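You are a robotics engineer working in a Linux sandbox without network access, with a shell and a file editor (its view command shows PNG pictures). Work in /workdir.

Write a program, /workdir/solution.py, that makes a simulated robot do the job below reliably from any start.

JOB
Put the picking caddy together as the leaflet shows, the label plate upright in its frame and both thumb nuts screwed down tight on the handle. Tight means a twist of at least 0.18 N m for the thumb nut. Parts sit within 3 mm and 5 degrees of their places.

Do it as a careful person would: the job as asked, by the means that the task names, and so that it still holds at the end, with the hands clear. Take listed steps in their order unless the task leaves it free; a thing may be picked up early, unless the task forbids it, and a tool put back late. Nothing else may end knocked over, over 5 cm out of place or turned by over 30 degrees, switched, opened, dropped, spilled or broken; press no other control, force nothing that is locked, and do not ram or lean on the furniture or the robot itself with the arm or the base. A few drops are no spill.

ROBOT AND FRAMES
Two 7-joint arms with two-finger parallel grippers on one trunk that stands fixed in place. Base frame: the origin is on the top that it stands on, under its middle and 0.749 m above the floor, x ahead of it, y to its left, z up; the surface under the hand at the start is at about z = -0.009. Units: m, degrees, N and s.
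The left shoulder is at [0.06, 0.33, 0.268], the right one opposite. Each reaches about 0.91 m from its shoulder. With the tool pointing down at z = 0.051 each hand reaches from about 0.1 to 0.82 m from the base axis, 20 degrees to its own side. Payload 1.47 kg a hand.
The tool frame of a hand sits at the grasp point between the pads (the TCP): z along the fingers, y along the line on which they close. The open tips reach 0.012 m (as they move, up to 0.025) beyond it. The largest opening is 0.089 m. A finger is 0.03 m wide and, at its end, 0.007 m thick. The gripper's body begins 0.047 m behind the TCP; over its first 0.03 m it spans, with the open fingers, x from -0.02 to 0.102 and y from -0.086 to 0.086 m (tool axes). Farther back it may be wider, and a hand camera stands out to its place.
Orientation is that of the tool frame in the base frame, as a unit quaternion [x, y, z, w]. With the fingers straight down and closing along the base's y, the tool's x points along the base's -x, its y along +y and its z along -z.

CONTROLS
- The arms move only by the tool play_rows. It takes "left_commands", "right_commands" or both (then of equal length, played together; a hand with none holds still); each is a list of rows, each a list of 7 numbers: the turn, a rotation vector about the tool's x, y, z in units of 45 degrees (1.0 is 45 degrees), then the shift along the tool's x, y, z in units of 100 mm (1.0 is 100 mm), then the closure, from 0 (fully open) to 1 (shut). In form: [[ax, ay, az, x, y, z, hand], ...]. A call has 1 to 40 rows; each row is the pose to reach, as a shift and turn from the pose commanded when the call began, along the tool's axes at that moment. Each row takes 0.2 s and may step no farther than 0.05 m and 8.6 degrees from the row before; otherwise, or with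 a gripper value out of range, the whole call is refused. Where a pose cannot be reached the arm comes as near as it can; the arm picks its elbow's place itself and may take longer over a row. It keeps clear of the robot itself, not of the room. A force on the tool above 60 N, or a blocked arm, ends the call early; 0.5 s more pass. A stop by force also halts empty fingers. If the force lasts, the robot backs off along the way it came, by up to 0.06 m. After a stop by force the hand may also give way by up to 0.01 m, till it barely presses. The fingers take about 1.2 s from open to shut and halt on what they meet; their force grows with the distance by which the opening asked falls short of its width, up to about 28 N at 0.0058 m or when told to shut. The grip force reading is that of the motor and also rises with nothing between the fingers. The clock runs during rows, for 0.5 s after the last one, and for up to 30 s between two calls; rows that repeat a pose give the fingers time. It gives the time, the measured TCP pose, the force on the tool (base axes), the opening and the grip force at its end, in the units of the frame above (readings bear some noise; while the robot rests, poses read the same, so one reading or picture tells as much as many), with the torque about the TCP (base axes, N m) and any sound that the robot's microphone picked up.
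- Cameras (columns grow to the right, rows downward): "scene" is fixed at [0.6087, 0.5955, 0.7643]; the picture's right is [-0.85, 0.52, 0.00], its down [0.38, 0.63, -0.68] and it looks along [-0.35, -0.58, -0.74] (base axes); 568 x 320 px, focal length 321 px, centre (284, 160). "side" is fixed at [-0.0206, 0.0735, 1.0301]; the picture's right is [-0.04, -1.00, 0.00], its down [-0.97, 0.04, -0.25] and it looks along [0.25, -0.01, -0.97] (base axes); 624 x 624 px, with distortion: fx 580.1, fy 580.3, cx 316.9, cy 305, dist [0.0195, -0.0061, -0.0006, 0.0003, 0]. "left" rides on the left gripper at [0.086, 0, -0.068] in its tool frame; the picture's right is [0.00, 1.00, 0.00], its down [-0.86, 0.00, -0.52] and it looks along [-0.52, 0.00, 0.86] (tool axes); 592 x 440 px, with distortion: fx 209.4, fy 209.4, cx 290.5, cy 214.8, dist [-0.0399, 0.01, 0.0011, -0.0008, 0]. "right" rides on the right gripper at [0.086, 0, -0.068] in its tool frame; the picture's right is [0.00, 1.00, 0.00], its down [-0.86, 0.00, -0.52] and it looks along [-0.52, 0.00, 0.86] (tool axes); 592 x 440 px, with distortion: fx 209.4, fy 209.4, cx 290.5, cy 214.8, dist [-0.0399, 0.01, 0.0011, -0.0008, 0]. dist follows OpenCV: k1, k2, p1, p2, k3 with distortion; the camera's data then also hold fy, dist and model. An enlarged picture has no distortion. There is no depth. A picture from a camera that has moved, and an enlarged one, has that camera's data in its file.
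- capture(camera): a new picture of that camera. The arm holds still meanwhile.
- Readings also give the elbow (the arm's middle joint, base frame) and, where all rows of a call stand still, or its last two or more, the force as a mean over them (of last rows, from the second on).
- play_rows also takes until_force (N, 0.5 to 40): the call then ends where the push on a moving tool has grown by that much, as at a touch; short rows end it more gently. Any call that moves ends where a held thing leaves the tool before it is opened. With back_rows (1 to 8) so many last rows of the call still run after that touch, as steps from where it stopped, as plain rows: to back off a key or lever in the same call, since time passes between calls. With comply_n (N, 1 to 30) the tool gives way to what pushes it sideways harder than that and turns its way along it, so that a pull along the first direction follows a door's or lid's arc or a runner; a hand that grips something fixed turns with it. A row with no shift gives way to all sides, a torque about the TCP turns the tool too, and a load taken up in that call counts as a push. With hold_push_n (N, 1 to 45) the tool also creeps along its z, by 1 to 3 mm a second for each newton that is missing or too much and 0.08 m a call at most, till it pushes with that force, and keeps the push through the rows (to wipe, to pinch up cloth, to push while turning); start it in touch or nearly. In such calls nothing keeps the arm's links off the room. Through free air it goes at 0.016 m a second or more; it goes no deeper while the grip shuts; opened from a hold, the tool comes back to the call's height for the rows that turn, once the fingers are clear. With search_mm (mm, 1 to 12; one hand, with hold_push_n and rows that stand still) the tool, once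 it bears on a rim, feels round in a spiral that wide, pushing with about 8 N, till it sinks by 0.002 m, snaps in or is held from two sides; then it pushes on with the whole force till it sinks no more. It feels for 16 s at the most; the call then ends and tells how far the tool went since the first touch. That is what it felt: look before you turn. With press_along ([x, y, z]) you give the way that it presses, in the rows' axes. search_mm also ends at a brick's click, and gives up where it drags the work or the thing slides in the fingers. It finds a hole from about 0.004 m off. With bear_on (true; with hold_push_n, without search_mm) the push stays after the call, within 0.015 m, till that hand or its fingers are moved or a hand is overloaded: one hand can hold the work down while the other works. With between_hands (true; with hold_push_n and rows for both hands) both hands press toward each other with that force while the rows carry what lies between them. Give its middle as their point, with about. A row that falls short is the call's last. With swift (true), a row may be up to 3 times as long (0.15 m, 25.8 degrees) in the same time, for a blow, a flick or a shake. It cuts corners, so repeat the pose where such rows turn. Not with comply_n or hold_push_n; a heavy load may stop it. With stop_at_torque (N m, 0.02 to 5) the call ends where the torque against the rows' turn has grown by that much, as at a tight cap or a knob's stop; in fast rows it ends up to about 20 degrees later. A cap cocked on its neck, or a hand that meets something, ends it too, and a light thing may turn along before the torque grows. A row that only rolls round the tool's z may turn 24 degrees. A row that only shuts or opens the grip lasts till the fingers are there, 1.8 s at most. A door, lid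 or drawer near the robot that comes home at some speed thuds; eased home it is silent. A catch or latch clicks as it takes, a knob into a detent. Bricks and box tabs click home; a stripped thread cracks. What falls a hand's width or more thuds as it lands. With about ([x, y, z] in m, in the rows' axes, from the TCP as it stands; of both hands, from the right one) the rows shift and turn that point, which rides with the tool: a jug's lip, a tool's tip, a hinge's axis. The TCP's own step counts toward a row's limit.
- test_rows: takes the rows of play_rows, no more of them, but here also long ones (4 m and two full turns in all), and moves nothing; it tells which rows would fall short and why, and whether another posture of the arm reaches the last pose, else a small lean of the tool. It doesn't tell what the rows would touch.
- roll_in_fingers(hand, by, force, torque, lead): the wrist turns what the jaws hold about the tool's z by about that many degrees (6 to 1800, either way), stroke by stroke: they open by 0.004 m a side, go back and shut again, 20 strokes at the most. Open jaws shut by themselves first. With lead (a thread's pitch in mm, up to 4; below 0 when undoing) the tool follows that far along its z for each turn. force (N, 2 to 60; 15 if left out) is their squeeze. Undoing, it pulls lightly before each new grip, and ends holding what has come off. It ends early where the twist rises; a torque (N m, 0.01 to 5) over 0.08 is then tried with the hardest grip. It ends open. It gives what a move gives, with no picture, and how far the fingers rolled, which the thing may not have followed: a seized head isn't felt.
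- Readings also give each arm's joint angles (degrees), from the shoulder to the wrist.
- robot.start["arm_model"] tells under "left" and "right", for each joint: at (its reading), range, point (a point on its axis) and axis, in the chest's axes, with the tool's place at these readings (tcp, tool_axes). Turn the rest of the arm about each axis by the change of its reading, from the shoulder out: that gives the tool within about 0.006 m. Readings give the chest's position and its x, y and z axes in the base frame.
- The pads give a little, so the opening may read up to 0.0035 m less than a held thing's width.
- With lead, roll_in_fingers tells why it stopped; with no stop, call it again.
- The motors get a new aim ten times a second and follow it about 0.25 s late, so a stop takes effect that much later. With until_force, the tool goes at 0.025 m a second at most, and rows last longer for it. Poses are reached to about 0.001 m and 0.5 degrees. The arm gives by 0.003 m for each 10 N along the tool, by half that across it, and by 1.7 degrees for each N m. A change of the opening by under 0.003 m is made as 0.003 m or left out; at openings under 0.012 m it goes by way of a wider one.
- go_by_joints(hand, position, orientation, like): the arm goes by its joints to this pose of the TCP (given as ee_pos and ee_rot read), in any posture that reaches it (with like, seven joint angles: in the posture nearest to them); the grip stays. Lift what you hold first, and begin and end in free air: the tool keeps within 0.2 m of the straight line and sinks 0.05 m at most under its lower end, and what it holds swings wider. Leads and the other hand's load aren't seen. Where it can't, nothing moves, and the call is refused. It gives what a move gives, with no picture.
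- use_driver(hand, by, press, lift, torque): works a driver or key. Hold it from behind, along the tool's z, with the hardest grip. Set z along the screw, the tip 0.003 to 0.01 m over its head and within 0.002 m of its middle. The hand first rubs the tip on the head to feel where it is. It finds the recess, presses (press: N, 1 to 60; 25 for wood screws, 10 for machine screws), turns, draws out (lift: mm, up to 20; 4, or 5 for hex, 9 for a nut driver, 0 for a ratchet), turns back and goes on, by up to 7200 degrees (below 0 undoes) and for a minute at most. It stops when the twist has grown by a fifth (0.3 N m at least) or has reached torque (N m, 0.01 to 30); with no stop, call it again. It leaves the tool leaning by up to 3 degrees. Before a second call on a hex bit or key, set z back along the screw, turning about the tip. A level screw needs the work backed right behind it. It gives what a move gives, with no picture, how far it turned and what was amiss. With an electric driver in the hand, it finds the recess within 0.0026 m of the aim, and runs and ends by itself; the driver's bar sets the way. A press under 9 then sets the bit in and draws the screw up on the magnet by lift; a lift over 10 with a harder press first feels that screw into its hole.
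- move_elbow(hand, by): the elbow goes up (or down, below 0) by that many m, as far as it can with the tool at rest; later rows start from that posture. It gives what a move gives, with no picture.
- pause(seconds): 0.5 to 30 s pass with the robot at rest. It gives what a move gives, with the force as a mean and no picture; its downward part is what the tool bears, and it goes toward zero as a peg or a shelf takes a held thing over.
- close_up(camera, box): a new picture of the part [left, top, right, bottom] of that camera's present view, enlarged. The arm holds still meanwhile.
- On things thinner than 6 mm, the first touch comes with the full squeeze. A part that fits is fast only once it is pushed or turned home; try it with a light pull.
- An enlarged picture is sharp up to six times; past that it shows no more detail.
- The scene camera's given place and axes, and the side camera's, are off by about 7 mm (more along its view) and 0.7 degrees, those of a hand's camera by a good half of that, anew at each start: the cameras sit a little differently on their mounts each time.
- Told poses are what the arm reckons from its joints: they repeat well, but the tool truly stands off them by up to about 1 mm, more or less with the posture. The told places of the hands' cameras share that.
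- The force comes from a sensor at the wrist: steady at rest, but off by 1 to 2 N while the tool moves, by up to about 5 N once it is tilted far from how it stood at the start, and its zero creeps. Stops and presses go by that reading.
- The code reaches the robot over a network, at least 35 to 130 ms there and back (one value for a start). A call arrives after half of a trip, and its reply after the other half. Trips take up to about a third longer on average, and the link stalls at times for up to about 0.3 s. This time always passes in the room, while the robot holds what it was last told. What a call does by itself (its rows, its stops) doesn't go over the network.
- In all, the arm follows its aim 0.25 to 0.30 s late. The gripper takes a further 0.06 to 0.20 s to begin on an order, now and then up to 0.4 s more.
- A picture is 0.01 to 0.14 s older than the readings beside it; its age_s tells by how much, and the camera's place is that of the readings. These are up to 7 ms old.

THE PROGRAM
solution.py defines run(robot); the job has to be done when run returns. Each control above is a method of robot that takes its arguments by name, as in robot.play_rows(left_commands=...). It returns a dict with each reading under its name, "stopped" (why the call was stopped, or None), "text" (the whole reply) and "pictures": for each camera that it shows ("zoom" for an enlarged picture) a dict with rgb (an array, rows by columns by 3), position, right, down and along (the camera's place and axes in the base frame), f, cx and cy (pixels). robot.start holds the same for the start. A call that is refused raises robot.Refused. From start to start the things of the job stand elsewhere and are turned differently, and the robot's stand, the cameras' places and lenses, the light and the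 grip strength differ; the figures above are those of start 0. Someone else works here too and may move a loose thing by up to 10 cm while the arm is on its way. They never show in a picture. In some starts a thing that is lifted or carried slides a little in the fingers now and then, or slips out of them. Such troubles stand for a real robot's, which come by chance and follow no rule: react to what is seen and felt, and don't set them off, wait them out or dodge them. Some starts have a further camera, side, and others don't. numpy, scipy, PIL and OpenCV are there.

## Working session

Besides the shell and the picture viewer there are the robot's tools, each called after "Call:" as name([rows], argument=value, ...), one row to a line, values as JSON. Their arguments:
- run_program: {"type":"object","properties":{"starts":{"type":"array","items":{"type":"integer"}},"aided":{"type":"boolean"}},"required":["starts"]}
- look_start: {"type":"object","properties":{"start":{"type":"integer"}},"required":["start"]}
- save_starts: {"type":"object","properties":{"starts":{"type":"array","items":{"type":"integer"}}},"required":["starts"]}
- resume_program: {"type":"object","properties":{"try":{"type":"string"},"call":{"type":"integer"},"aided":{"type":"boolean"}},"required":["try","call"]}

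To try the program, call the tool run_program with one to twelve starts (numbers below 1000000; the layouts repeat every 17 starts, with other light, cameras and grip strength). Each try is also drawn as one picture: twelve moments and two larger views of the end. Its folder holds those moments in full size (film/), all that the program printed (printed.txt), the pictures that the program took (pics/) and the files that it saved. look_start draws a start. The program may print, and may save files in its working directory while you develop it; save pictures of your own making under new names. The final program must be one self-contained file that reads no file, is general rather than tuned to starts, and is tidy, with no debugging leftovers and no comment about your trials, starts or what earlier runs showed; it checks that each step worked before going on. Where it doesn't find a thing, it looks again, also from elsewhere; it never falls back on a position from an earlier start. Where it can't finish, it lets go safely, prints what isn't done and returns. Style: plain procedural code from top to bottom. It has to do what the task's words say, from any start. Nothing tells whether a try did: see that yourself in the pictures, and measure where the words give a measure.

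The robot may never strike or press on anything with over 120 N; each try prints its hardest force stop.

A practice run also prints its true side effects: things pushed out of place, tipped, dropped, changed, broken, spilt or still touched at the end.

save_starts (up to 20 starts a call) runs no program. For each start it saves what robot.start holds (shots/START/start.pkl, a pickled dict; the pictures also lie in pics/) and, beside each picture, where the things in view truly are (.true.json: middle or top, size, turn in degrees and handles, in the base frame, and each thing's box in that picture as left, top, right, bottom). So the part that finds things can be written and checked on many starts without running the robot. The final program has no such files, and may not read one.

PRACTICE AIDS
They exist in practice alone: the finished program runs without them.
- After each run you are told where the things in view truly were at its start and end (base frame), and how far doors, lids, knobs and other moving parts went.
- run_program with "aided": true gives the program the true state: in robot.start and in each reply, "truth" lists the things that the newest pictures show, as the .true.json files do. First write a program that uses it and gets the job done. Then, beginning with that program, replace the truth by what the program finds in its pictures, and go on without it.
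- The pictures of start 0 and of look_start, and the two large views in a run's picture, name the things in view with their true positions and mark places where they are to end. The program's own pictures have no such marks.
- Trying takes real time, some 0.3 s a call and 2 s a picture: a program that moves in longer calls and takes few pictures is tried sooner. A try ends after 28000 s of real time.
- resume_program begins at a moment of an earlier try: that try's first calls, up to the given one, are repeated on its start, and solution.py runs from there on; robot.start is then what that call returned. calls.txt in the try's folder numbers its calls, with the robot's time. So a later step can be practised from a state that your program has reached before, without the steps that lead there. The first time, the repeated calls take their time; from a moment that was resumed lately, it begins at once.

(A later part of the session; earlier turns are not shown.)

```bash
cd /workdir && ls && cat build.sh && wc -l src/* && cat src/90_run.py
```

```text
__pycache__
a.txt
b.txt
build.sh
cal.py
dev.py
e1.py
e2.py
e3.py
e4.py
e5.py
e6.py
e7.py
e8.py
e9.py
ed.py
f0.pkl
f1.pkl
final.py
final_v8.py
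fingers_old.py
fix11.pkl
lib0.py
mock.py
mont.py
names.py
o0.txt
o1.txt
orth.py
pc.py
pics
pos.pkl
prog.py
rec.py
runs
shots
solution.py
src
src_v1
src_v2
src_v3
src_v4
src_v5
src_v6
src_v7
src_v8
start0
summ.py
t1.py
t10.py
t11.py
t12.py
t13.py
t14.py
t15.py
t16.py
t17.py
t18.py
t19.py
t2.py
t20.py
t21.py
t22.py
t23.py
t24.py
t25.py
t26.py
t27.py
t28.py
t29.py
t3.py
t30.py
t31.py
t32.py
t33.py
t34.py
t35.py
t36.py
t37.py
t38.py
t39.py
t4.py
t40.py
t41.py
t42.py
t43.py
t44.py
t45.py
t46.py
t5.py
t6.py
t7.py
t8.py
t9.py
tab.py
tb.py
u1.py
u10.py
u11.py
u2.py
u3.py
u4.py
u5.py
u6.py
u7.py
u8.py
u9.py
v.png
v2.png
x1.py
x2.py
x3.py
x4.py
x4b.py
x5.py
cd /workdir; cat src/*.py > prog.py; cat prog.py $1 rec.py > solution.py; grep -v '# DEBUG' prog.py | cat -s | python3 -c "
import sys,re
s=sys.stdin.read(); s=re.sub(r'\n\n(?=def |class |# ----)','\n\n\n',s); s=re.sub(r'(?m)^(# ----.*(?:\n#.*)*)\n\n\n',r'\1\n\n',s); s=re.sub(r'(?m)^(    .*[^,\n])\n\n(?=[A-Z]+ = )',r'\1\n\n\n',s); sys.stdout.write(s)" > final.py
printf '\ndef note(*a): pass\n' >> prog.py; python3 -m py_compile solution.py final.py; python3 names.py solution.py; python3 names.py final.py
   68 src/10_base.py
  200 src/20_shapes.py
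  200 src/25_vision.py
   87 src/27_find.py
  118 src/28_fallen.py
  118 src/30_motion.py
  385 src/40_plan.py
  189 src/50_look.py
  315 src/90_run.py
 1680 total


# ---------------------------------------------------------------- taking and setting

def spy(job, hand, thing, what):  # DEBUG
    if not job.robot.start.get("truth"): return  # DEBUG
    reply = job.robot.close_up(camera=hand, box=[150, 150, 430, 360] if thing.kind in ("divider", "label") else [230, 200, 350, 290] if thing.kind == "nut" else [70, 30, 510, 360])  # DEBUG
    names = {'partition': 'long partition', 'divider': 'short divider', 'label': 'label plate', 'handle': 'carry handle', 'nut': 'thumb nut'}  # DEBUG
    mid = placed(thing.pose, [0, 0, {'partition': 0.0335, 'label': 0.025, 'nut': 0.008}.get(thing.kind, 0.032)])  # DEBUG
    for t in sorted([t for t in reply.get("truth") or [] if t["name"] == names[thing.kind]], key=lambda t: np.linalg.norm(t["centre"] - mid))[:1]:  # DEBUG
        print("  spy", what, (tool(job, hand)[:3, :3].T @ (t["centre"] - mid) * 1e3).round(1), "tilt", t["tilt"], "in tub", (placed(inv(job.tub.pose), t["centre"]) * 1e3).round(1))  # DEBUG


def let_go(job, hand, grasp):
    """Open the fingers and draw them back."""
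    if job.held and job.held.hand == hand:
        job.held.hand = job.held = None
    grip(job, hand, grasp.opening)
    follow(job, hand, [job.aim[hand] @ shift(z=-grasp.bite - 20 * MM)], 0.015)


def take(job, thing, hand, grasp):
    """Take a thing from where it rests, or from the other hand."""
    travel(job, hand, poised(thing, grasp))
    lean = 0 if np.abs(thing.pose[2, :3]).max() > 0.9999 else 3
    freedom = leeway(3, 3, 6 if thing.missed else 1 + lean / 2, lean, lean, 20 if thing.kind == "nut" else 3)
    pivot = inv(thing.pose) @ shift(*(thing.pose @ grasp.anchor)[:3, 3])
    if not best_fit(job, thing, look_twice(job, hand, thing), freedom, pivot, 30 if thing.missed or thing.hand else 8):
        thing.lost = True
        raise Setback("it is not where it was")
    target = thing.pose @ grasp.pose
    way_in = subdivide(job.aim[hand], [poised(thing, grasp, 10 * MM), target, target], 0.035)
    if not play(job, hand, way_in, until_force=6):
        grip(job, hand, 0)
    error = inv(tool(job, hand)) @ target
    print("  gripped", job.reading[hand + "_width"], job.reading[hand + "_force"], (error[:3, 3] * 1e3).round(1))  # DEBUG
    if abs(job.reading[hand + "_width"] - grasp.width) > min(0.4 * grasp.width, 4 * MM):
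        thing.missed.append(grasp)
        let_go(job, hand, grasp)
        raise Setback("the fingers did not get it")
    giver = (thing.hand, thing.grasp) if thing.hand else None
    job.held, thing.hand = thing, hand
    thing.grasp = altered(grasp, pose=grasp.pose @ inv(shift(error[0, 3], 0, error[2, 3]) @ turn(y=twist(error)[1])))
    if giver:
        let_go(job, *giver)


def lift(job, thing):
    """Lift a thing off gently, and let go if it is caught on something."""
    hand, start, thing.rested = thing.hand, job.aim[thing.hand], thing.pose
    if play(job, hand, [raised(start, 10 * MM)], until_force=15):
        thing.missed.append(thing.grasp)
        play(job, hand, subdivide(job.aim[hand], [start], 0.01), until_force=30)
        let_go(job, hand, thing.grasp)
        raise Setback("it is caught on something")


def bearing_down(job, hand, force):
    """The options with which a hand keeps up a push straight down."""
    return {"hold_push_n": force, "press_along": (-job.aim[hand][2, :3]).tolist()}


def push(job, thing):
    """Push a thing that no hand can take into the open, with shut fingers. Tells whether there was a way to."""
    plan = plan_push(job, thing)
    if plan is None:
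        return False
    hand, start, end, on_top = plan
    travel(job, hand, behind(start))
    play(job, hand, subdivide(job.aim[hand], [raised(start, 5 * MM), raised(start, -3 * MM)], 1.5 * MM), until_force=3)
    print("  touch", ((tool(job, hand) - start)[:3, 3] * 1e3).round(1), job.reading[hand + "_force"])  # DEBUG
    low = raised(job.aim[hand], 0 if on_top else 1 * MM)
    options = bearing_down(job, hand, 5) if on_top else {"until_force": 15}
    play(job, hand, subdivide(job.aim[hand], [low] * 5 + [end @ inv(start) @ low], 4 * MM), **options)
    print("  pushed", ((tool(job, hand) - end)[:3, 3] * 1e3).round(1), job.reading[hand + "_force"])  # DEBUG
    thing.pose, thing.lost = shift(*(job.aim[hand] - low)[:2, 3]) @ thing.pose, True
    follow(job, hand, [behind(job.aim[hand])], 0.01)
    return True


def check_hold(job, thing, views, freedom, tries=8):
    """See how a thing sits in the fingers now. Tells whether the views show that."""
    seen = best_fit(job, thing, views, freedom, thing.grasp.anchor @ shift(z=8 * MM), tries)
    thing.grasp = altered(thing.grasp, pose=inv(thing.pose) @ tool(job, thing.hand))
    return seen


def hold_out(job, thing, goal, second):
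    """Hold a thing out to the other hand, which comes up to look at it."""
    other = OTHER[thing.hand]
    travel(job, thing.hand, goal @ thing.grasp.pose)
    take_turn(job, other, second.opening)
    travel(job, other, poised(thing, second, 60 * MM))
    thing.measured = check_hold(job, thing, look_twice(job, other, thing), leeway(10, 1, 10, 1, 18, 1), 100)
    thing.lost = not thing.measured


def lower(job, thing, goal, entry, force):
    """Lower a held thing till it bears, gently at its guides and at the end. Gives its height over the goal."""
    target, rows = goal @ thing.grasp.pose, [job.aim[thing.hand]]
    for height, stride in ((entry + 10 * MM, 5), (entry - 5 * MM, 1.5), (10 * MM, 5), (-4 * MM, 1.5)):
        if height < rows[-1][2, 3] - target[2, 3]:
            rows += subdivide(rows[-1], [raised(target, height)], stride * MM)
    play(job, thing.hand, rows[1:], until_force=force)
    print("  down", ((inv(goal) @ thing.pose)[:3, 3] * 1e3).round(1), job.reading[thing.hand + "_force"], job.reading[thing.hand + "_ft_torque"])  # DEBUG
    return thing.pose[2, 3] - goal[2, 3]


def set_down(job, thing, goal, height=25 * MM):
    """Bring a held thing to some height over a pose on the table, lower it till it bears, and let go."""
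    hand = thing.hand
    travel(job, hand, raised(goal @ thing.grasp.pose, height))
    lower(job, thing, goal, 0, 4)
    let_go(job, hand, thing.grasp)
    thing.pose, thing.measured = goal, True


def put_aside(job, thing):
    """Lay a held thing down just as it is held: on a free place or, failing that, right where it is."""
    park(job, OTHER[thing.hand])
    points = placed(thing.pose, thing.shape.edges[:, :3])
    below = raised(thing.pose, job.table - points[:, 2].min())
    place = free_places(job, thing, obstacles(job, thing))[0][1]
    goal = shift(*place[:2, 3] - points[:, :2].mean(0)) @ below
    if way_to(job, thing.hand, raised(goal @ thing.grasp.pose, 70 * MM)):
        set_down(job, thing, goal, 70 * MM)
    else:
        lower(job, thing, below, 0, 4)
        let_go(job, thing.hand, thing.grasp)
    thing.lost = True


def press(job, thing, goal, **options):
    """Keep a light push down on a held thing for a while. Gives its height over the goal."""
    hand = thing.hand
    play(job, hand, [job.aim[hand]] * 25, **bearing_down(job, hand, 8), **options)
    print("  feel" if options else "  press", ((inv(goal) @ thing.pose)[:3, 3] * 1e3).round(1), job.reading[hand + "_force"])  # DEBUG
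    return thing.pose[2, 3] - goal[2, 3]


def check_seat(job, thing, seat):
    """See just where the tub stands under a held thing, for it has some play: by its rim, or for a nut by the stud."""
    if thing.kind == "nut":
        goal = job.tub.pose @ seat
        views = close_views(job, thing.hand, placed(goal, STUD[:, :3]))
        fits = [fit(STUD, goal @ shift(x * MM, y * MM), views, leeway(3, 3))
                for x, y in product(range(-6, 7, 2), repeat=2)]
        pose, support = max(fits, key=lambda result: result[1])
        print("  stud", ((pose - goal)[:2, 3] * 1e3).round(1), round(support, 2))  # DEBUG
        if support > 0.45:
            job.tub.pose = pose @ inv(seat)
            return
    best_fit(job, job.tub, look_at(job, thing.hand, job.tub), leeway(2, 2, 0, 0, 0, 0.5), tries=4)


def offset(job, thing, seat):
    """How far a thing is from its seat, sideways and in height."""
    x, y, z = np.abs(placed(inv(job.tub.pose @ seat), thing.pose[:3, 3]))
    return max(x, y), z


def has_entered(job, thing, seat):
    """Whether a thing is down in its guides or on its studs, and not beside them."""
    aside, height = offset(job, thing, seat)
    return aside < 6 * MM and height < thing.shape.slack


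def insert(job, thing, seat):
    """Bring a held thing over its seat, look closely, and lower it in. Where it catches, feel for the way."""
    hand, shape = thing.hand, thing.shape
    hover = raised(job.tub.pose @ seat @ thing.grasp.pose, shape.entry + (35 if thing.kind == "nut" else 25) * MM)
    freedom = {"handle": leeway(0, 0, 12, 2, 3, 0.5), "nut": leeway(0, 1, 9)}.get(thing.kind, leeway(0, 1, 0))
    travel(job, hand, hover)
    for _ in range(2):
        check_seat(job, thing, seat)
        check_hold(job, thing, look_at(job, hand, thing), freedom)
        spy(job, hand, thing, "hover")  # DEBUG
        goal = job.tub.pose @ seat
        for feel in ({}, {"search_mm": 4}):
            if lower(job, thing, goal, shape.entry, 7) < shape.slack or press(job, thing, goal, **feel) < shape.slack:
                break
        if has_entered(job, thing, seat):
            return
        spy(job, hand, thing, "stuck")  # DEBUG
        follow(job, hand, [raised(job.aim[hand], hover[2, 3] - job.aim[hand][2, 3]), hover], 0.005)
    thing.measured = False
    raise Setback("it does not go in")


def screw_down(job, nut):
    """Turn a nut that is held on its stud till it stops. It counts as tight once a fresh grip gets it no farther."""
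    hand, rolled = nut.hand, 0
    for _ in range(5):
        job.reading = job.robot.roll_in_fingers(hand=hand, by=1080, force=20, torque=0.29, lead=1.0)
        job.aim[hand] = tool(job, hand)
        rolled += job.reading["fingers rolled"]
        print("  roll", [l for l in job.reading["text"].split("\n") if not l.startswith(("left", "right", "chest", "clock"))])  # DEBUG
        if job.reading["stopped"]:
            break
    at_torque = "torque asked for" in (job.reading["stopped"] or "")
    nut.threaded, nut.tight = nut.threaded or at_torque, at_torque and rolled < 30


# ---------------------------------------------------------------- the job

def is_seated(job, thing, seat):
    aside, height = offset(job, thing, seat)
    if thing.hand or thing.lost or height > 2.8 * MM:
        return False
    if thing.kind == "nut":
        return thing.tight and aside < 6 * MM
    return aside < 3.5 * MM and min(apart(thing.pose, pose)[1] for pose in turned(thing, job.tub.pose @ seat)) < 4


def carry_out(job, thing, seat, plan):
    """Take a thing and, as planned, hold it out, set it down, put it in its seat or screw it down there."""
    hand, resting = plan.hand, not thing.hand
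    on_stud = thing.threaded or thing.kind == "nut" and has_entered(job, thing, seat)
    if hand != thing.hand:
        take(job, thing, hand, plan.grasp)
    if resting and not on_stud:
        lift(job, thing)
    park(job, OTHER[hand])
    if not on_stud:
        raise_elbow(job, hand)
    if plan.purpose == "hand":
        hold_out(job, thing, plan.goal, plan.second)
    elif plan.purpose == "table":
        set_down(job, thing, plan.goal)
    else:
        seat = inv(job.tub.pose) @ plan.goal
        if on_stud:
            screw_down(job, thing)
        else:
            insert(job, thing, seat)
        let_go(job, hand, thing.grasp)
        if thing.kind == "nut":
            job.tub.pose = shift(*(thing.pose - job.tub.pose @ seat)[:2, 3]) @ job.tub.pose
        thing.pose = job.tub.pose @ seat
        freedom = {"nut": leeway(2, 2, 8, 0, 0, 22),
                   "handle": leeway(2, 2, 6, 0, 1, 1)}.get(thing.kind, leeway(1, 2, 5, 0, 0, 2))
        if not best_fit(job, thing, look_twice(job, hand, thing), freedom, tries=16):
            thing.lost = True
            raise Setback("it is not in its place")
        spy(job, hand, thing, "in")  # DEBUG


def install(job, thing, seat):
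    """Get a thing into its seat, whatever befalls it on the way. Tells whether it is there.

    A nut that is on its thread is never lifted or pushed, for the tub would go with it."""
    looked_again = False
    for _ in range(20):
        try:
            if thing.lost and thing.threaded:
                thing.lost = thing.tight = False
            if thing.lost and thing.hand:
                put_aside(job, thing)
            if thing.lost and not search(job, thing):
                print(f"The {thing.kind} is nowhere to be seen.")
                return False
            if is_seated(job, thing, seat):
                print("DONE", thing.kind)  # DEBUG
                thing.pose, thing.seated = job.tub.pose @ seat, True
                return True
            plan = plan_carry(job, thing, seat)
            if plan:
                carry_out(job, thing, seat, plan)
            elif thing.threaded:
                return False
            elif thing.hand:
                put_aside(job, thing)
            elif not push(job, thing):
                print(f"No hand can get at the {thing.kind}.")
                if looked_again:
                    return False
                thing.lost = looked_again = True
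        except (Setback, job.robot.Refused) as setback:
            print(f"Setback with the {thing.kind}: {setback}")
    return False


def wind_up(job):
    """Put down what is still held, and take the hands away."""
    for hand in sorted(HANDS, key=lambda hand: bool(load_of(job, hand))):
        try:
            if load_of(job, hand) and job.held.threaded:
                let_go(job, hand, job.held.grasp)
            if load_of(job, hand):
                put_aside(job, job.held)
            park(job, hand)
        except (Setback, job.robot.Refused) as setback:
            print(f"The {hand} hand is not parked: {setback}")


def run(robot):
    job = SimpleNamespace(
        robot=robot, reading=robot.start, aim={}, opening=dict.fromkeys(HANDS, WIDEST), held=None,
        parked=set(), trail={hand: [] for hand in HANDS}, lens={}, correction=dict.fromkeys(HANDS, np.eye(4)),
        things=[], tub=None, fixtures=list(STAND), table=-5 * MM)
    np.set_printoptions(suppress=True, linewidth=200, legacy="1.25")  # DEBUG
    steps = list(SEATS)
    try:
        raise_hands(job)
        take_stock(job)
        for kind, seat in SEATS:
            loose = [thing for thing in job.things if thing.kind == kind and not thing.seated]
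            if not install(job, min(loose, key=lambda thing: (thing.lost, thing.pose[1, 3])), seat):
                break
            steps.pop(0)
    except (Setback, robot.Refused) as setback:
        print(f"Cannot begin: {setback}")
    finally:
        wind_up(job)
        print("Not done: " + ", ".join(kind for kind, _ in steps) if steps else "The caddy is put together.")
```

```bash
cd /workdir && cat src/10_base.py src/20_shapes.py src/30_motion.py
```

```text
"""Put the picking caddy together: partition, dividers, label, handle, thumb nuts."""
from itertools import islice, product
from types import SimpleNamespace

import cv2
import numpy as np
from scipy.optimize import least_squares
from scipy.spatial.transform import Rotation

MM = 0.001
HANDS = ("left", "right")
OTHER = {"left": "right", "right": "left"}
SIDE = {"left": 1, "right": -1}
SHOULDER = {"left": np.array([0.06, 0.33]), "right": np.array([0.06, -0.33])}
WIDEST = 0.0888


class Setback(Exception):
    """A step did not come out as it should."""


def altered(record, **changes):
    return SimpleNamespace(**{**vars(record), **changes})


# ---------------------------------------------------------------- poses (4 x 4 matrices)

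def shift(x=0.0, y=0.0, z=0.0):
    pose = np.eye(4)
    pose[:3, 3] = x, y, z
    return pose


def turn(x=0.0, y=0.0, z=0.0):
    """The pose for a rotation vector in degrees."""
    pose = np.eye(4)
    pose[:3, :3] = Rotation.from_rotvec([x, y, z], degrees=True).as_matrix()
    return pose


def twist(pose):
    """The rotation vector of a pose, in degrees."""
    return Rotation.from_matrix(pose[:3, :3]).as_rotvec(degrees=True)


def inv(pose):
    return np.linalg.inv(pose)


def placed(pose, points):
    return np.asarray(points) @ pose[:3, :3].T + pose[:3, 3]


def heading(pose):
    return np.degrees(np.arctan2(pose[1, 0], pose[0, 0]))


def apart(a, b):
    """Distance and angle between two poses."""
    return np.linalg.norm(a[:3, 3] - b[:3, 3]), np.linalg.norm(twist(inv(a) @ b))


def unit(vectors):
    return vectors / (np.linalg.norm(vectors, axis=-1, keepdims=True) + 1e-12)


DOWN = turn(y=180)
MOUNT = shift(0.087, 0, -0.068) @ turn(y=-31) @ turn(z=90)


# ---------------------------------------------------------------- shapes (entered in mm)
# An edge sample is a row of: point, direction, the normals of its two faces, and a radius
# (for the outline of a round bar about that line). A box is a pose and three half sizes.

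X, Y, Z = np.eye(3)


def line(a, b, face=Z, other_face=None, gap=4.0, radius=0.0):
    a, b = np.array(a, float), np.array(b, float)
    count = max(3, round(np.linalg.norm(b - a) / gap))
    faces = np.r_[face, face if other_face is None else other_face]
    return np.array([np.r_[(a + (b - a) * k / (count + 1)) * MM, unit(b - a), faces, radius * MM]
                     for k in range(1, count + 1)])


def ring(x, y, z, radius, count=16, lobes=0.0, face=Z):
    """A level circle on a face. With lobes it is a knob's rim, which also shows from the side."""
    angle = np.arange(count) * 2 * np.pi / count + np.array([[0], [1e-3]])
    reach = radius + lobes * np.cos(8 * angle)
    here, ahead = np.stack([x + reach * np.cos(angle), y + reach * np.sin(angle), z + 0 * angle], -1)
    along, faces = unit(ahead - here), np.tile(face, (count, 1))
    return np.c_[here * MM, along, faces, unit(faces + 1.5 * lobes * np.cross(along, Z)), np.zeros(count)]


def bar(a, b, radius, gap=6.0):
    return np.vstack([line(a, b, Z, -Z, gap, side * radius) for side in (-1, 1)])


def slab(corners, thickness, face, gap=4.0):
    """The edges of a flat piece, whose corners run anticlockwise round the normal of its face."""
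    corners, half, edges = np.array(corners, float), face * thickness / 2, []
    rims = unit(np.cross(corners - np.roll(corners, 1, 0), face))
    for k, (a, b) in enumerate(zip(np.roll(corners, 1, 0), corners)):
        edges += [line(a + half, b + half, face, rims[k], gap), line(a - half, b - half, -face, rims[k], gap),
                  line(a - half, a + half, rims[k - 1], rims[k], gap)]
    return np.vstack(edges)


def box(x0, x1, y0, y1, z0, z1):
    low, high = np.array([x0, y0, z0]) * MM, np.array([x1, y1, z1]) * MM
    return shift(*(low + high) / 2), np.abs(high - low) / 2


def moved(pose, boxes):
    return [(pose @ centre, half) for centre, half in boxes]


def tub_edges():
    edges = []
    for s in (-1, 1):
        edges += [line((s * 79.9, -118, 69.1), (s * 79.9, 118, 69.1), -s * X, gap=8),
                  line((s * 77.1, -118, 69.2), (s * 77.1, 118, 69.2), s * X, gap=8),
                  line((-73, s * 124.9, 69.1), (73, s * 124.9, 69.1), -s * Y, gap=8),
                  line((-12, s * 99.3, 71.5), (12, s * 99.3, 71.5)), ring(0, s * 110, 89.8, 2.0, 12)]
        for e in (-1, 1):
            edges += [line((e * 11.8, s * 99, 71.5), (e * 11.8, s * 120, 71.5)),
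                      line((e * 14, s * 122.2, 69.2), (e * 73, s * 122.2, 69.2), s * Y, gap=8)]
    return np.vstack(edges)


def handle_edges():
    corners = [(-123.8, -12.85, 3), (123.8, -12.85, 3), (123.8, 12.85, 3), (-123.8, 12.85, 3)]
    edges = [slab(corners, 6, Z, 10), bar((-36, 0, 56), (36, 0, 56), 8)]
    for s in (-1, 1):
        edges += [ring(s * 110, 0, 6, 3.75), bar((s * 57, 0, 8), (s * 53.5, 0, 40), 7.5)]
    return np.vstack(edges)


def nut_edges():
    return np.vstack([ring(0, 0, 14.5, 13.5, 48, 1), ring(0, 0, 15.7, 5.8, 28), ring(0, 0, 15.7, 3.2, 20),
                      ring(0, 0, 4, 13.5, 48, 1, -Z), ring(0, 0, 0, 7.7, 20, 0, -Z), ring(0, 0, 0, 4.3, 20, 0, -Z),
                      bar((0, 0, 4), (0, 0, 14), 14, 0.7), bar((0, 0, 0), (0, 0, 4), 7.7, 0.7)])


def leaflet_edges():
    corners = [(-210, -96, 3), (210, -96, 3), (210, 43, 264), (-210, 43, 264)]
    return np.vstack([line(corners[k - 1], corners[k], Z, -Z, 15) for k in range(4)])


def tip_reach(opening):
    """How far the finger tips stand beyond the TCP, in m."""
    return np.sqrt(0.055 ** 2 - (opening / 2 - 0.010) ** 2) - 0.030


def hand_boxes(opening):
    """The fingers and the body of a hand, and last its camera and the stalk of that."""
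    y, tip, boxes = opening / 2 / MM, tip_reach(opening) / MM, []
    for s in (-1, 1):
        boxes += [box(-15, 15, s * y, s * (y + 6.5), tip - 45, tip),
                  box(-10, 10, s * y, s * (y + 13), tip - 45, tip - 12),
                  box(-14, 14, s * y, s * (y + 18), tip - 62, tip - 38),
                  box(-14, 14, s * (y + 5), s * (y + 31), tip - 75, tip - 48),
                  box(-14, 14, s * (y + 20), s * (52 + 0.78 * y), tip - 88, tip - 58)]
    return boxes + [box(-22, 26, -52, 52, -80, -43), box(-57, 38, -52, 52, -175, -79),
                    box(-50, 50, -50, 50, -290, -175), box(72, 110, -14, 14, -97, -61), box(35, 85, -6, 6, -125, -88)]


def hold(anchor, width, gap, bite, cost=0.0):
    """A place for the fingers, which close along the anchor's y and reach the bite beyond it along its z."""
    return SimpleNamespace(anchor=anchor, width=width * MM, opening=(width + gap) * MM, bite=bite * MM, cost=cost)


def nut_holds():
    """From the top, best between the lobes; from below and the side; and aslant, to turn it over in steps."""
    slants = [(0.3, 5.4, 38), (2.9, 2.8, 52), (8, 9.2, 90), (2.9, 13.2, 128), (0.3, 10.6, 142)]
    return ([hold(shift(z=16 * MM) @ turn(z=22.5 * k) @ DOWN, 27, 8, 12, 0 if k % 2 else 3) for k in range(8)]
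            + [hold(turn(z=22.5 + 45 * k), 27, 8, 13, 6) for k in range(4)]
            + [hold(turn(z=22.5 + 45 * k) @ shift(x * MM, 0, z * MM) @ turn(y=slant) @ shift(z=-10 * MM), 27, 8, 10, 6)
               for k, (x, z, slant) in product(range(8), slants)])


def handle_holds():
    """By the faces or the edges of the square bar, and by the slanted legs."""
    return ([hold(shift(z=56 * MM) @ turn(x=roll) @ DOWN @ shift(z=-8 * MM), 22 if roll else 16, 20, 22, abs(roll) / 6)
             for roll in (0, -35, 35)]
            + [hold(shift(s * 55 * MM, 0, 27 * MM) @ turn(y=-7 * s) @ turn(x=e * 90) @ turn(z=90) @ shift(z=-8 * MM),
                    16, 16, 16, 1) for s, e in product((-1, 1), (-1, 1))])


def make_shape(foot=0.0, period=180, blanks=(), **rest):
    """A thing looks the same after a turn by its period. It has its colour at the spots and another at the blanks.

    Level is the height at which it is sought, and foot that of its stand. Entry is the height over its
    seat at which it meets its guides, and slack the height under which it counts as entered."""
    return SimpleNamespace(foot=foot, period=period, blanks=blanks, **rest)


def plate_shape(length, thickness, height, colour, bite, entry, rib=0, barcode=False):
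    x, y, middle, holds = length / 2, thickness / 2, shift(z=height / 2 * MM), []
    corners = [(3 - x, 0, 0), (x - 3, 0, 0), (x, 0, 3), (x, 0, height), (-x, 0, height), (-x, 0, 3)]
    marks = [line((e * 21.3, s * y, 8), (e * 21.3, s * y, 25), s * Y, gap=2)
             for s, e in product((-1, 1), (-1, 1)) if barcode]
    spots = ([(k * x, 0, height - drop) for k in np.linspace(-0.84, 0.84, 7) for drop in (2, 5)]
             + [(s * (x - 4), 0, k * height) for s in (-1, 1) for k in (0.1, 0.4, 0.65)])
    for angle in (0, 90, 180, 270):
        span, depth = (height, length) if angle % 180 else (length, height)
        for side in (0, -1, 1, -1.6, 1.6) if span > 100 else (0, -1, 1):
            spot = middle @ turn(y=angle) @ shift(side * min(span / 2 - 19, 42) * MM)
            width = thickness + 2 * rib * (abs(side) == 1 and span == length)
            holds.append(hold(spot @ shift(z=depth / 2 * MM) @ DOWN, width, 15, 14 if angle else bite, 3 * abs(side)))
            holds += [hold(spot @ turn(x=90 if angle < 180 else -90), depth, 12, reach, (12 - reach) / 4 + abs(side))
                      for reach in sorted({y + 0.7, y + rib + 0.7, 12}) if depth < 78]
    return make_shape(
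        edges=np.vstack([slab(corners, thickness, -Y), *marks]), holds=holds, entry=entry * MM, slack=16 * MM,
        boxes=[box(-x, x, -y, y, 0, height)]
        + [box(s * 38, s * 46, -y - rib, y + rib, 0, height) for s in (-1, 1) if rib],
        level=height * MM, foot=5 * MM, colour=colour, spots=np.array(spots) * MM,
        blanks=line((-20, 0, 19), (20, 0, 19), Y, -Y) if barcode else [])


SHAPES = {
    "tub": make_shape(
        edges=tub_edges(), level=70 * MM, colour="green",
        boxes=[box(-80, 80, -125, 125, 0, 2), box(-80, -77, -125, 125, 0, 69), box(77, 80, -125, 125, 0, 69),
               box(-80, 80, -125, -122, 0, 69), box(-80, 80, 122, 125, 0, 69), box(-87, -80, -35, 35, 30, 64),
               box(-12, 12, -122, -99, 0, 71), box(-12, 12, 99, 122, 0, 71), box(-3, 3, -113, -107, 71, 90),
               box(-3, 3, 107, 113, 71, 90), box(-97, -81, -90, 90, 0, 18), box(81, 97, -90, 90, 0, 18),
               box(-45, 45, -142, -126, 0, 18), box(-45, 45, 126, 142, 0, 18)]
        + [box(s * 73, s * 77, e * 38, e * 46, 0, 66) for s, e in product((-1, 1), (-1, 1))],
        spots=np.array(list(product([-77, 77], range(-110, 111, 44), [62]))
                       + list(product(range(-66, 67, 44), [-122, 122], [62]))) * MM),
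    "leaflet": make_shape(
        edges=leaflet_edges(), level=3 * MM, period=360, colour="light",
        boxes=moved(shift(0, -0.096, 0) @ turn(x=62), [box(-210, 210, 0, 300, -4, 3)])
        + [box(-150, 150, -20, 96, 0, 140)],
        spots=np.array([(x, -96 + 139 * k, 3 + 261 * k)
                        for x in range(-200, 201, 80) for k in (0.07, 0.5, 0.97)]) * MM),
    "partition": plate_shape(196, 4, 67, "dark", 24, 67, rib=5),
    "divider": plate_shape(74, 3, 64, "light", 22, 67),
    "label": plate_shape(61, 3, 50, "yellow", 12, 35, barcode=True),
    "handle": make_shape(
        edges=handle_edges(), level=6 * MM, colour="orange", entry=18 * MM, slack=5 * MM, holds=handle_holds(),
        boxes=[box(-124, 124, -13, 13, 0, 6), box(-56, 56, -8, 8, 48, 64), box(-64, -48, -8, 8, 4, 50),
               box(48, 64, -8, 8, 4, 50)],
        spots=np.array(list(product((-119, -98, -80, 80, 98, 119), (-6, 6), [6])) + [(-25, 0, 56), (25, 0, 56)]) * MM),
    "nut": make_shape(
        edges=nut_edges(), level=15 * MM, period=45, colour="dark", entry=12 * MM, slack=9 * MM,
        holds=nut_holds(), boxes=[box(-13, 13, -13, 13, 0, 14)], blanks=ring(0, 0, 16, 4.5, 8),
        spots=np.vstack([ring(0, 0, 13.5, 10, 8), ring(0, 0, 5, 10, 8)])[:, :3]),
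}

# The camera pole, and the arms' round columns with their flanges.
STAND = [box(-45, 45, -45, 45, 0, 70), box(-90, 77, -27, 27, 70, 108), box(-20, 20, -20, 20, 120, 900)] + [
    (shift(*SHOULDER[hand]) @ turn(z=yaw), np.array([radius, 0.4 * radius, height]))
    for hand, yaw, (radius, height) in product(HANDS, (0, 45, 90, 135), [(0.046, 0.3), (0.057, 0.008)])]

# The table under its own height, and the wall behind it in the tub's frame.
TABLE = box(-999, 999, -999, 999, -99, -2)
WALL = box(485, 600, -1500, 1500, 0, 999)

# The edges of a stud, from a nut's seat.
STUD = np.vstack([ring(0, 0, 11.8, 2.0, 24), bar((0, 0, 1), (0, 0, 11), 2.95, 0.7)])

# Where the parts belong, in the tub's frame, in the leaflet's order.
SEATS = ([("partition", shift(z=4 * MM) @ turn(z=90))]
         + [("divider", shift(x * MM, y * MM, 4 * MM)) for y, x in product((-42, 42), (39.7, -39.7))]
         + [("label", shift(-82.8 * MM, 0, 34 * MM) @ turn(z=90)), ("handle", shift(z=72 * MM) @ turn(z=90))]
         + [("nut", shift(0, y * MM, 78 * MM)) for y in (-110, 110)])


# ---------------------------------------------------------------- moving the arms

def tool(job, hand):
    """The measured pose of a hand."""
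    pose = shift(*job.reading[hand + "_ee_pos"])
    pose[:3, :3] = Rotation.from_quat(job.reading[hand + "_ee_rot"]).as_matrix()
    return pose


def as_rows(job, hand, poses):
    """Rows for a path, with turns that run on past half a circle."""
    rows, angles = [], np.zeros(3)
    for pose in poses:
        step = inv(job.aim[hand]) @ pose
        angles = min(twist(step), twist(step) - 360 * unit(twist(step)), key=lambda way: np.linalg.norm(way - angles))
        rows.append(np.r_[angles / 45, step[:3, 3] * 10, 1 - job.opening[hand] / WIDEST].tolist())
    return {hand + "_commands": rows}


def subdivide(start, path, stride):
    """Cut a path into rows that the robot takes."""
    poses = []
    for end in path:
        distance, angle = apart(start, end)
        count = int(max(distance / stride, angle / 7.5)) + 1
        for part in np.arange(1, count + 1) / count:
            poses.append(shift(*(end - start)[:3, 3] * part) @ start @ turn(*twist(inv(start) @ end) * part))
        start = end
    return poses


def take_reading(job, reading):
    """Keep a reading, and track the thing that is held."""
    job.reading, thing = reading, job.held
    if thing:
        thing.pose = tool(job, thing.hand) @ inv(thing.grasp.pose)
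        if reading[thing.hand + "_width"] < max(0.3 * thing.grasp.width, thing.grasp.width - 8 * MM):
            job.held, thing.hand, thing.lost = None, None, True
            raise Setback("it slipped out of the fingers")


def play(job, hand, poses, **options):
    """Play poses as rows and keep track of the commanded pose. Gives the reason for a stop, or None."""
    for first in range(0, len(poses), 38):
        rows = poses[first:first + 38]
        reading = job.reading = job.robot.play_rows(**as_rows(job, hand, rows), **options)
        error = inv(rows[-1]) @ tool(job, hand)
        distance, angle = apart(error, np.eye(4))
        if reading["stopped"] and "as much as was asked" not in reading["stopped"] and "it sank" not in reading["stopped"] or not reading["stopped"] and (distance > 3 * MM or angle > 1): print("   play", (reading["stopped"] or "")[:190], round(distance * 1e3, 1), round(angle, 1), reading[hand + "_force"], reading[hand + "_width"], [l for l in reading["text"].split("\n") if "sound" in l or "heard" in l])  # DEBUG
        near = not reading["stopped"] and distance < 2 * MM and apart(job.aim[hand], rows[-1])[0] < 0.1
        job.aim[hand] = (rows[-1] @ shift(*error[:3, 3] * (0.4 if near else 1))
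                         @ turn(*twist(error) * (0.3 if angle < 1 else 1)))
        take_reading(job, reading)
        if reading["stopped"] or distance > 15 * MM or angle > 4:
            return reading["stopped"] or "the arm fell short"
    return None


def try_path(job, hand, path, stride=0.035, **options):
    """Go along a path. Gives the reason for a stop, or None."""
    job.trail[hand] += [job.aim[hand]] + path[:-1]
    return play(job, hand, subdivide(job.aim[hand], path, stride) + [path[-1]], **options)


def follow(job, hand, path, stride=0.035, **options):
    """Go along a path that should be free."""
    stop = try_path(job, hand, path, stride, **options)
    if stop:
        raise Setback(stop)


def grip(job, hand, opening):
    job.opening[hand] = opening
    play(job, hand, [job.aim[hand]] * 4)


def raise_elbow(job, hand):
    """Bring the elbow back up where it has swung to the side, so that the arm stays over the things."""
    wrist = placed(job.aim[hand], [0, 0, -0.25])[:2] - SHOULDER[hand]
    elbow = job.reading[hand + "_elbow"][:2] - SHOULDER[hand]
    if abs(unit(wrist) @ [elbow[1], -elbow[0]]) > 0.08:
        reading = job.reading = job.robot.move_elbow(hand=hand, by=0.3)
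        job.aim[hand] = tool(job, hand)
        take_reading(job, reading)


def to_polar(hand, pose):
    """Radius and bearing from the shoulder, height, spin against the bearing, and lean."""
    x, y = pose[:2, 3] - SHOULDER[hand]
    axis = np.cross([0, 0, -1], pose[:3, 2])
    lean = unit(axis) * np.degrees(np.arctan2(np.linalg.norm(axis), -pose[2, 2]))
    bearing = np.degrees(np.arctan2(y, x))
    spin = (heading(turn(*-lean) @ pose @ DOWN) - bearing) % 360
    return np.array([np.hypot(x, y), bearing, pose[2, 3], spin, lean[0], lean[1]])


def from_polar(hand, polar):
    radius, bearing, height, spin, *lean = polar
    x, y = SHOULDER[hand] + radius * turn(z=bearing)[:2, 0]
    return shift(x, y, height) @ turn(*lean) @ turn(z=spin + bearing) @ DOWN


def arc(hand, start, end, via=()):
    """A path round the shoulder, by way of some points, on which the wrist stays within its range."""
    stops = np.linspace(to_polar(hand, start), to_polar(hand, end), len(via) + 2)
    for stop, point in zip(stops[1:], via):
        stop[:2] = to_polar(hand, shift(*point) @ DOWN)[:2]
    path = []
    for a, step in zip(stops, np.diff(stops, axis=0)):
        count = int(max(abs(step[1]) / 20, abs(step[1] + step[3]) / 50, np.hypot(*step[4:]) / 30)) + 1
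        path += [from_polar(hand, a + step * k / count) for k in range(1, count + 1)]
    return path


def parked(hand):
    return from_polar(hand, [0.38, 70 * SIDE[hand], 0.32, 180, 0, 0])
```

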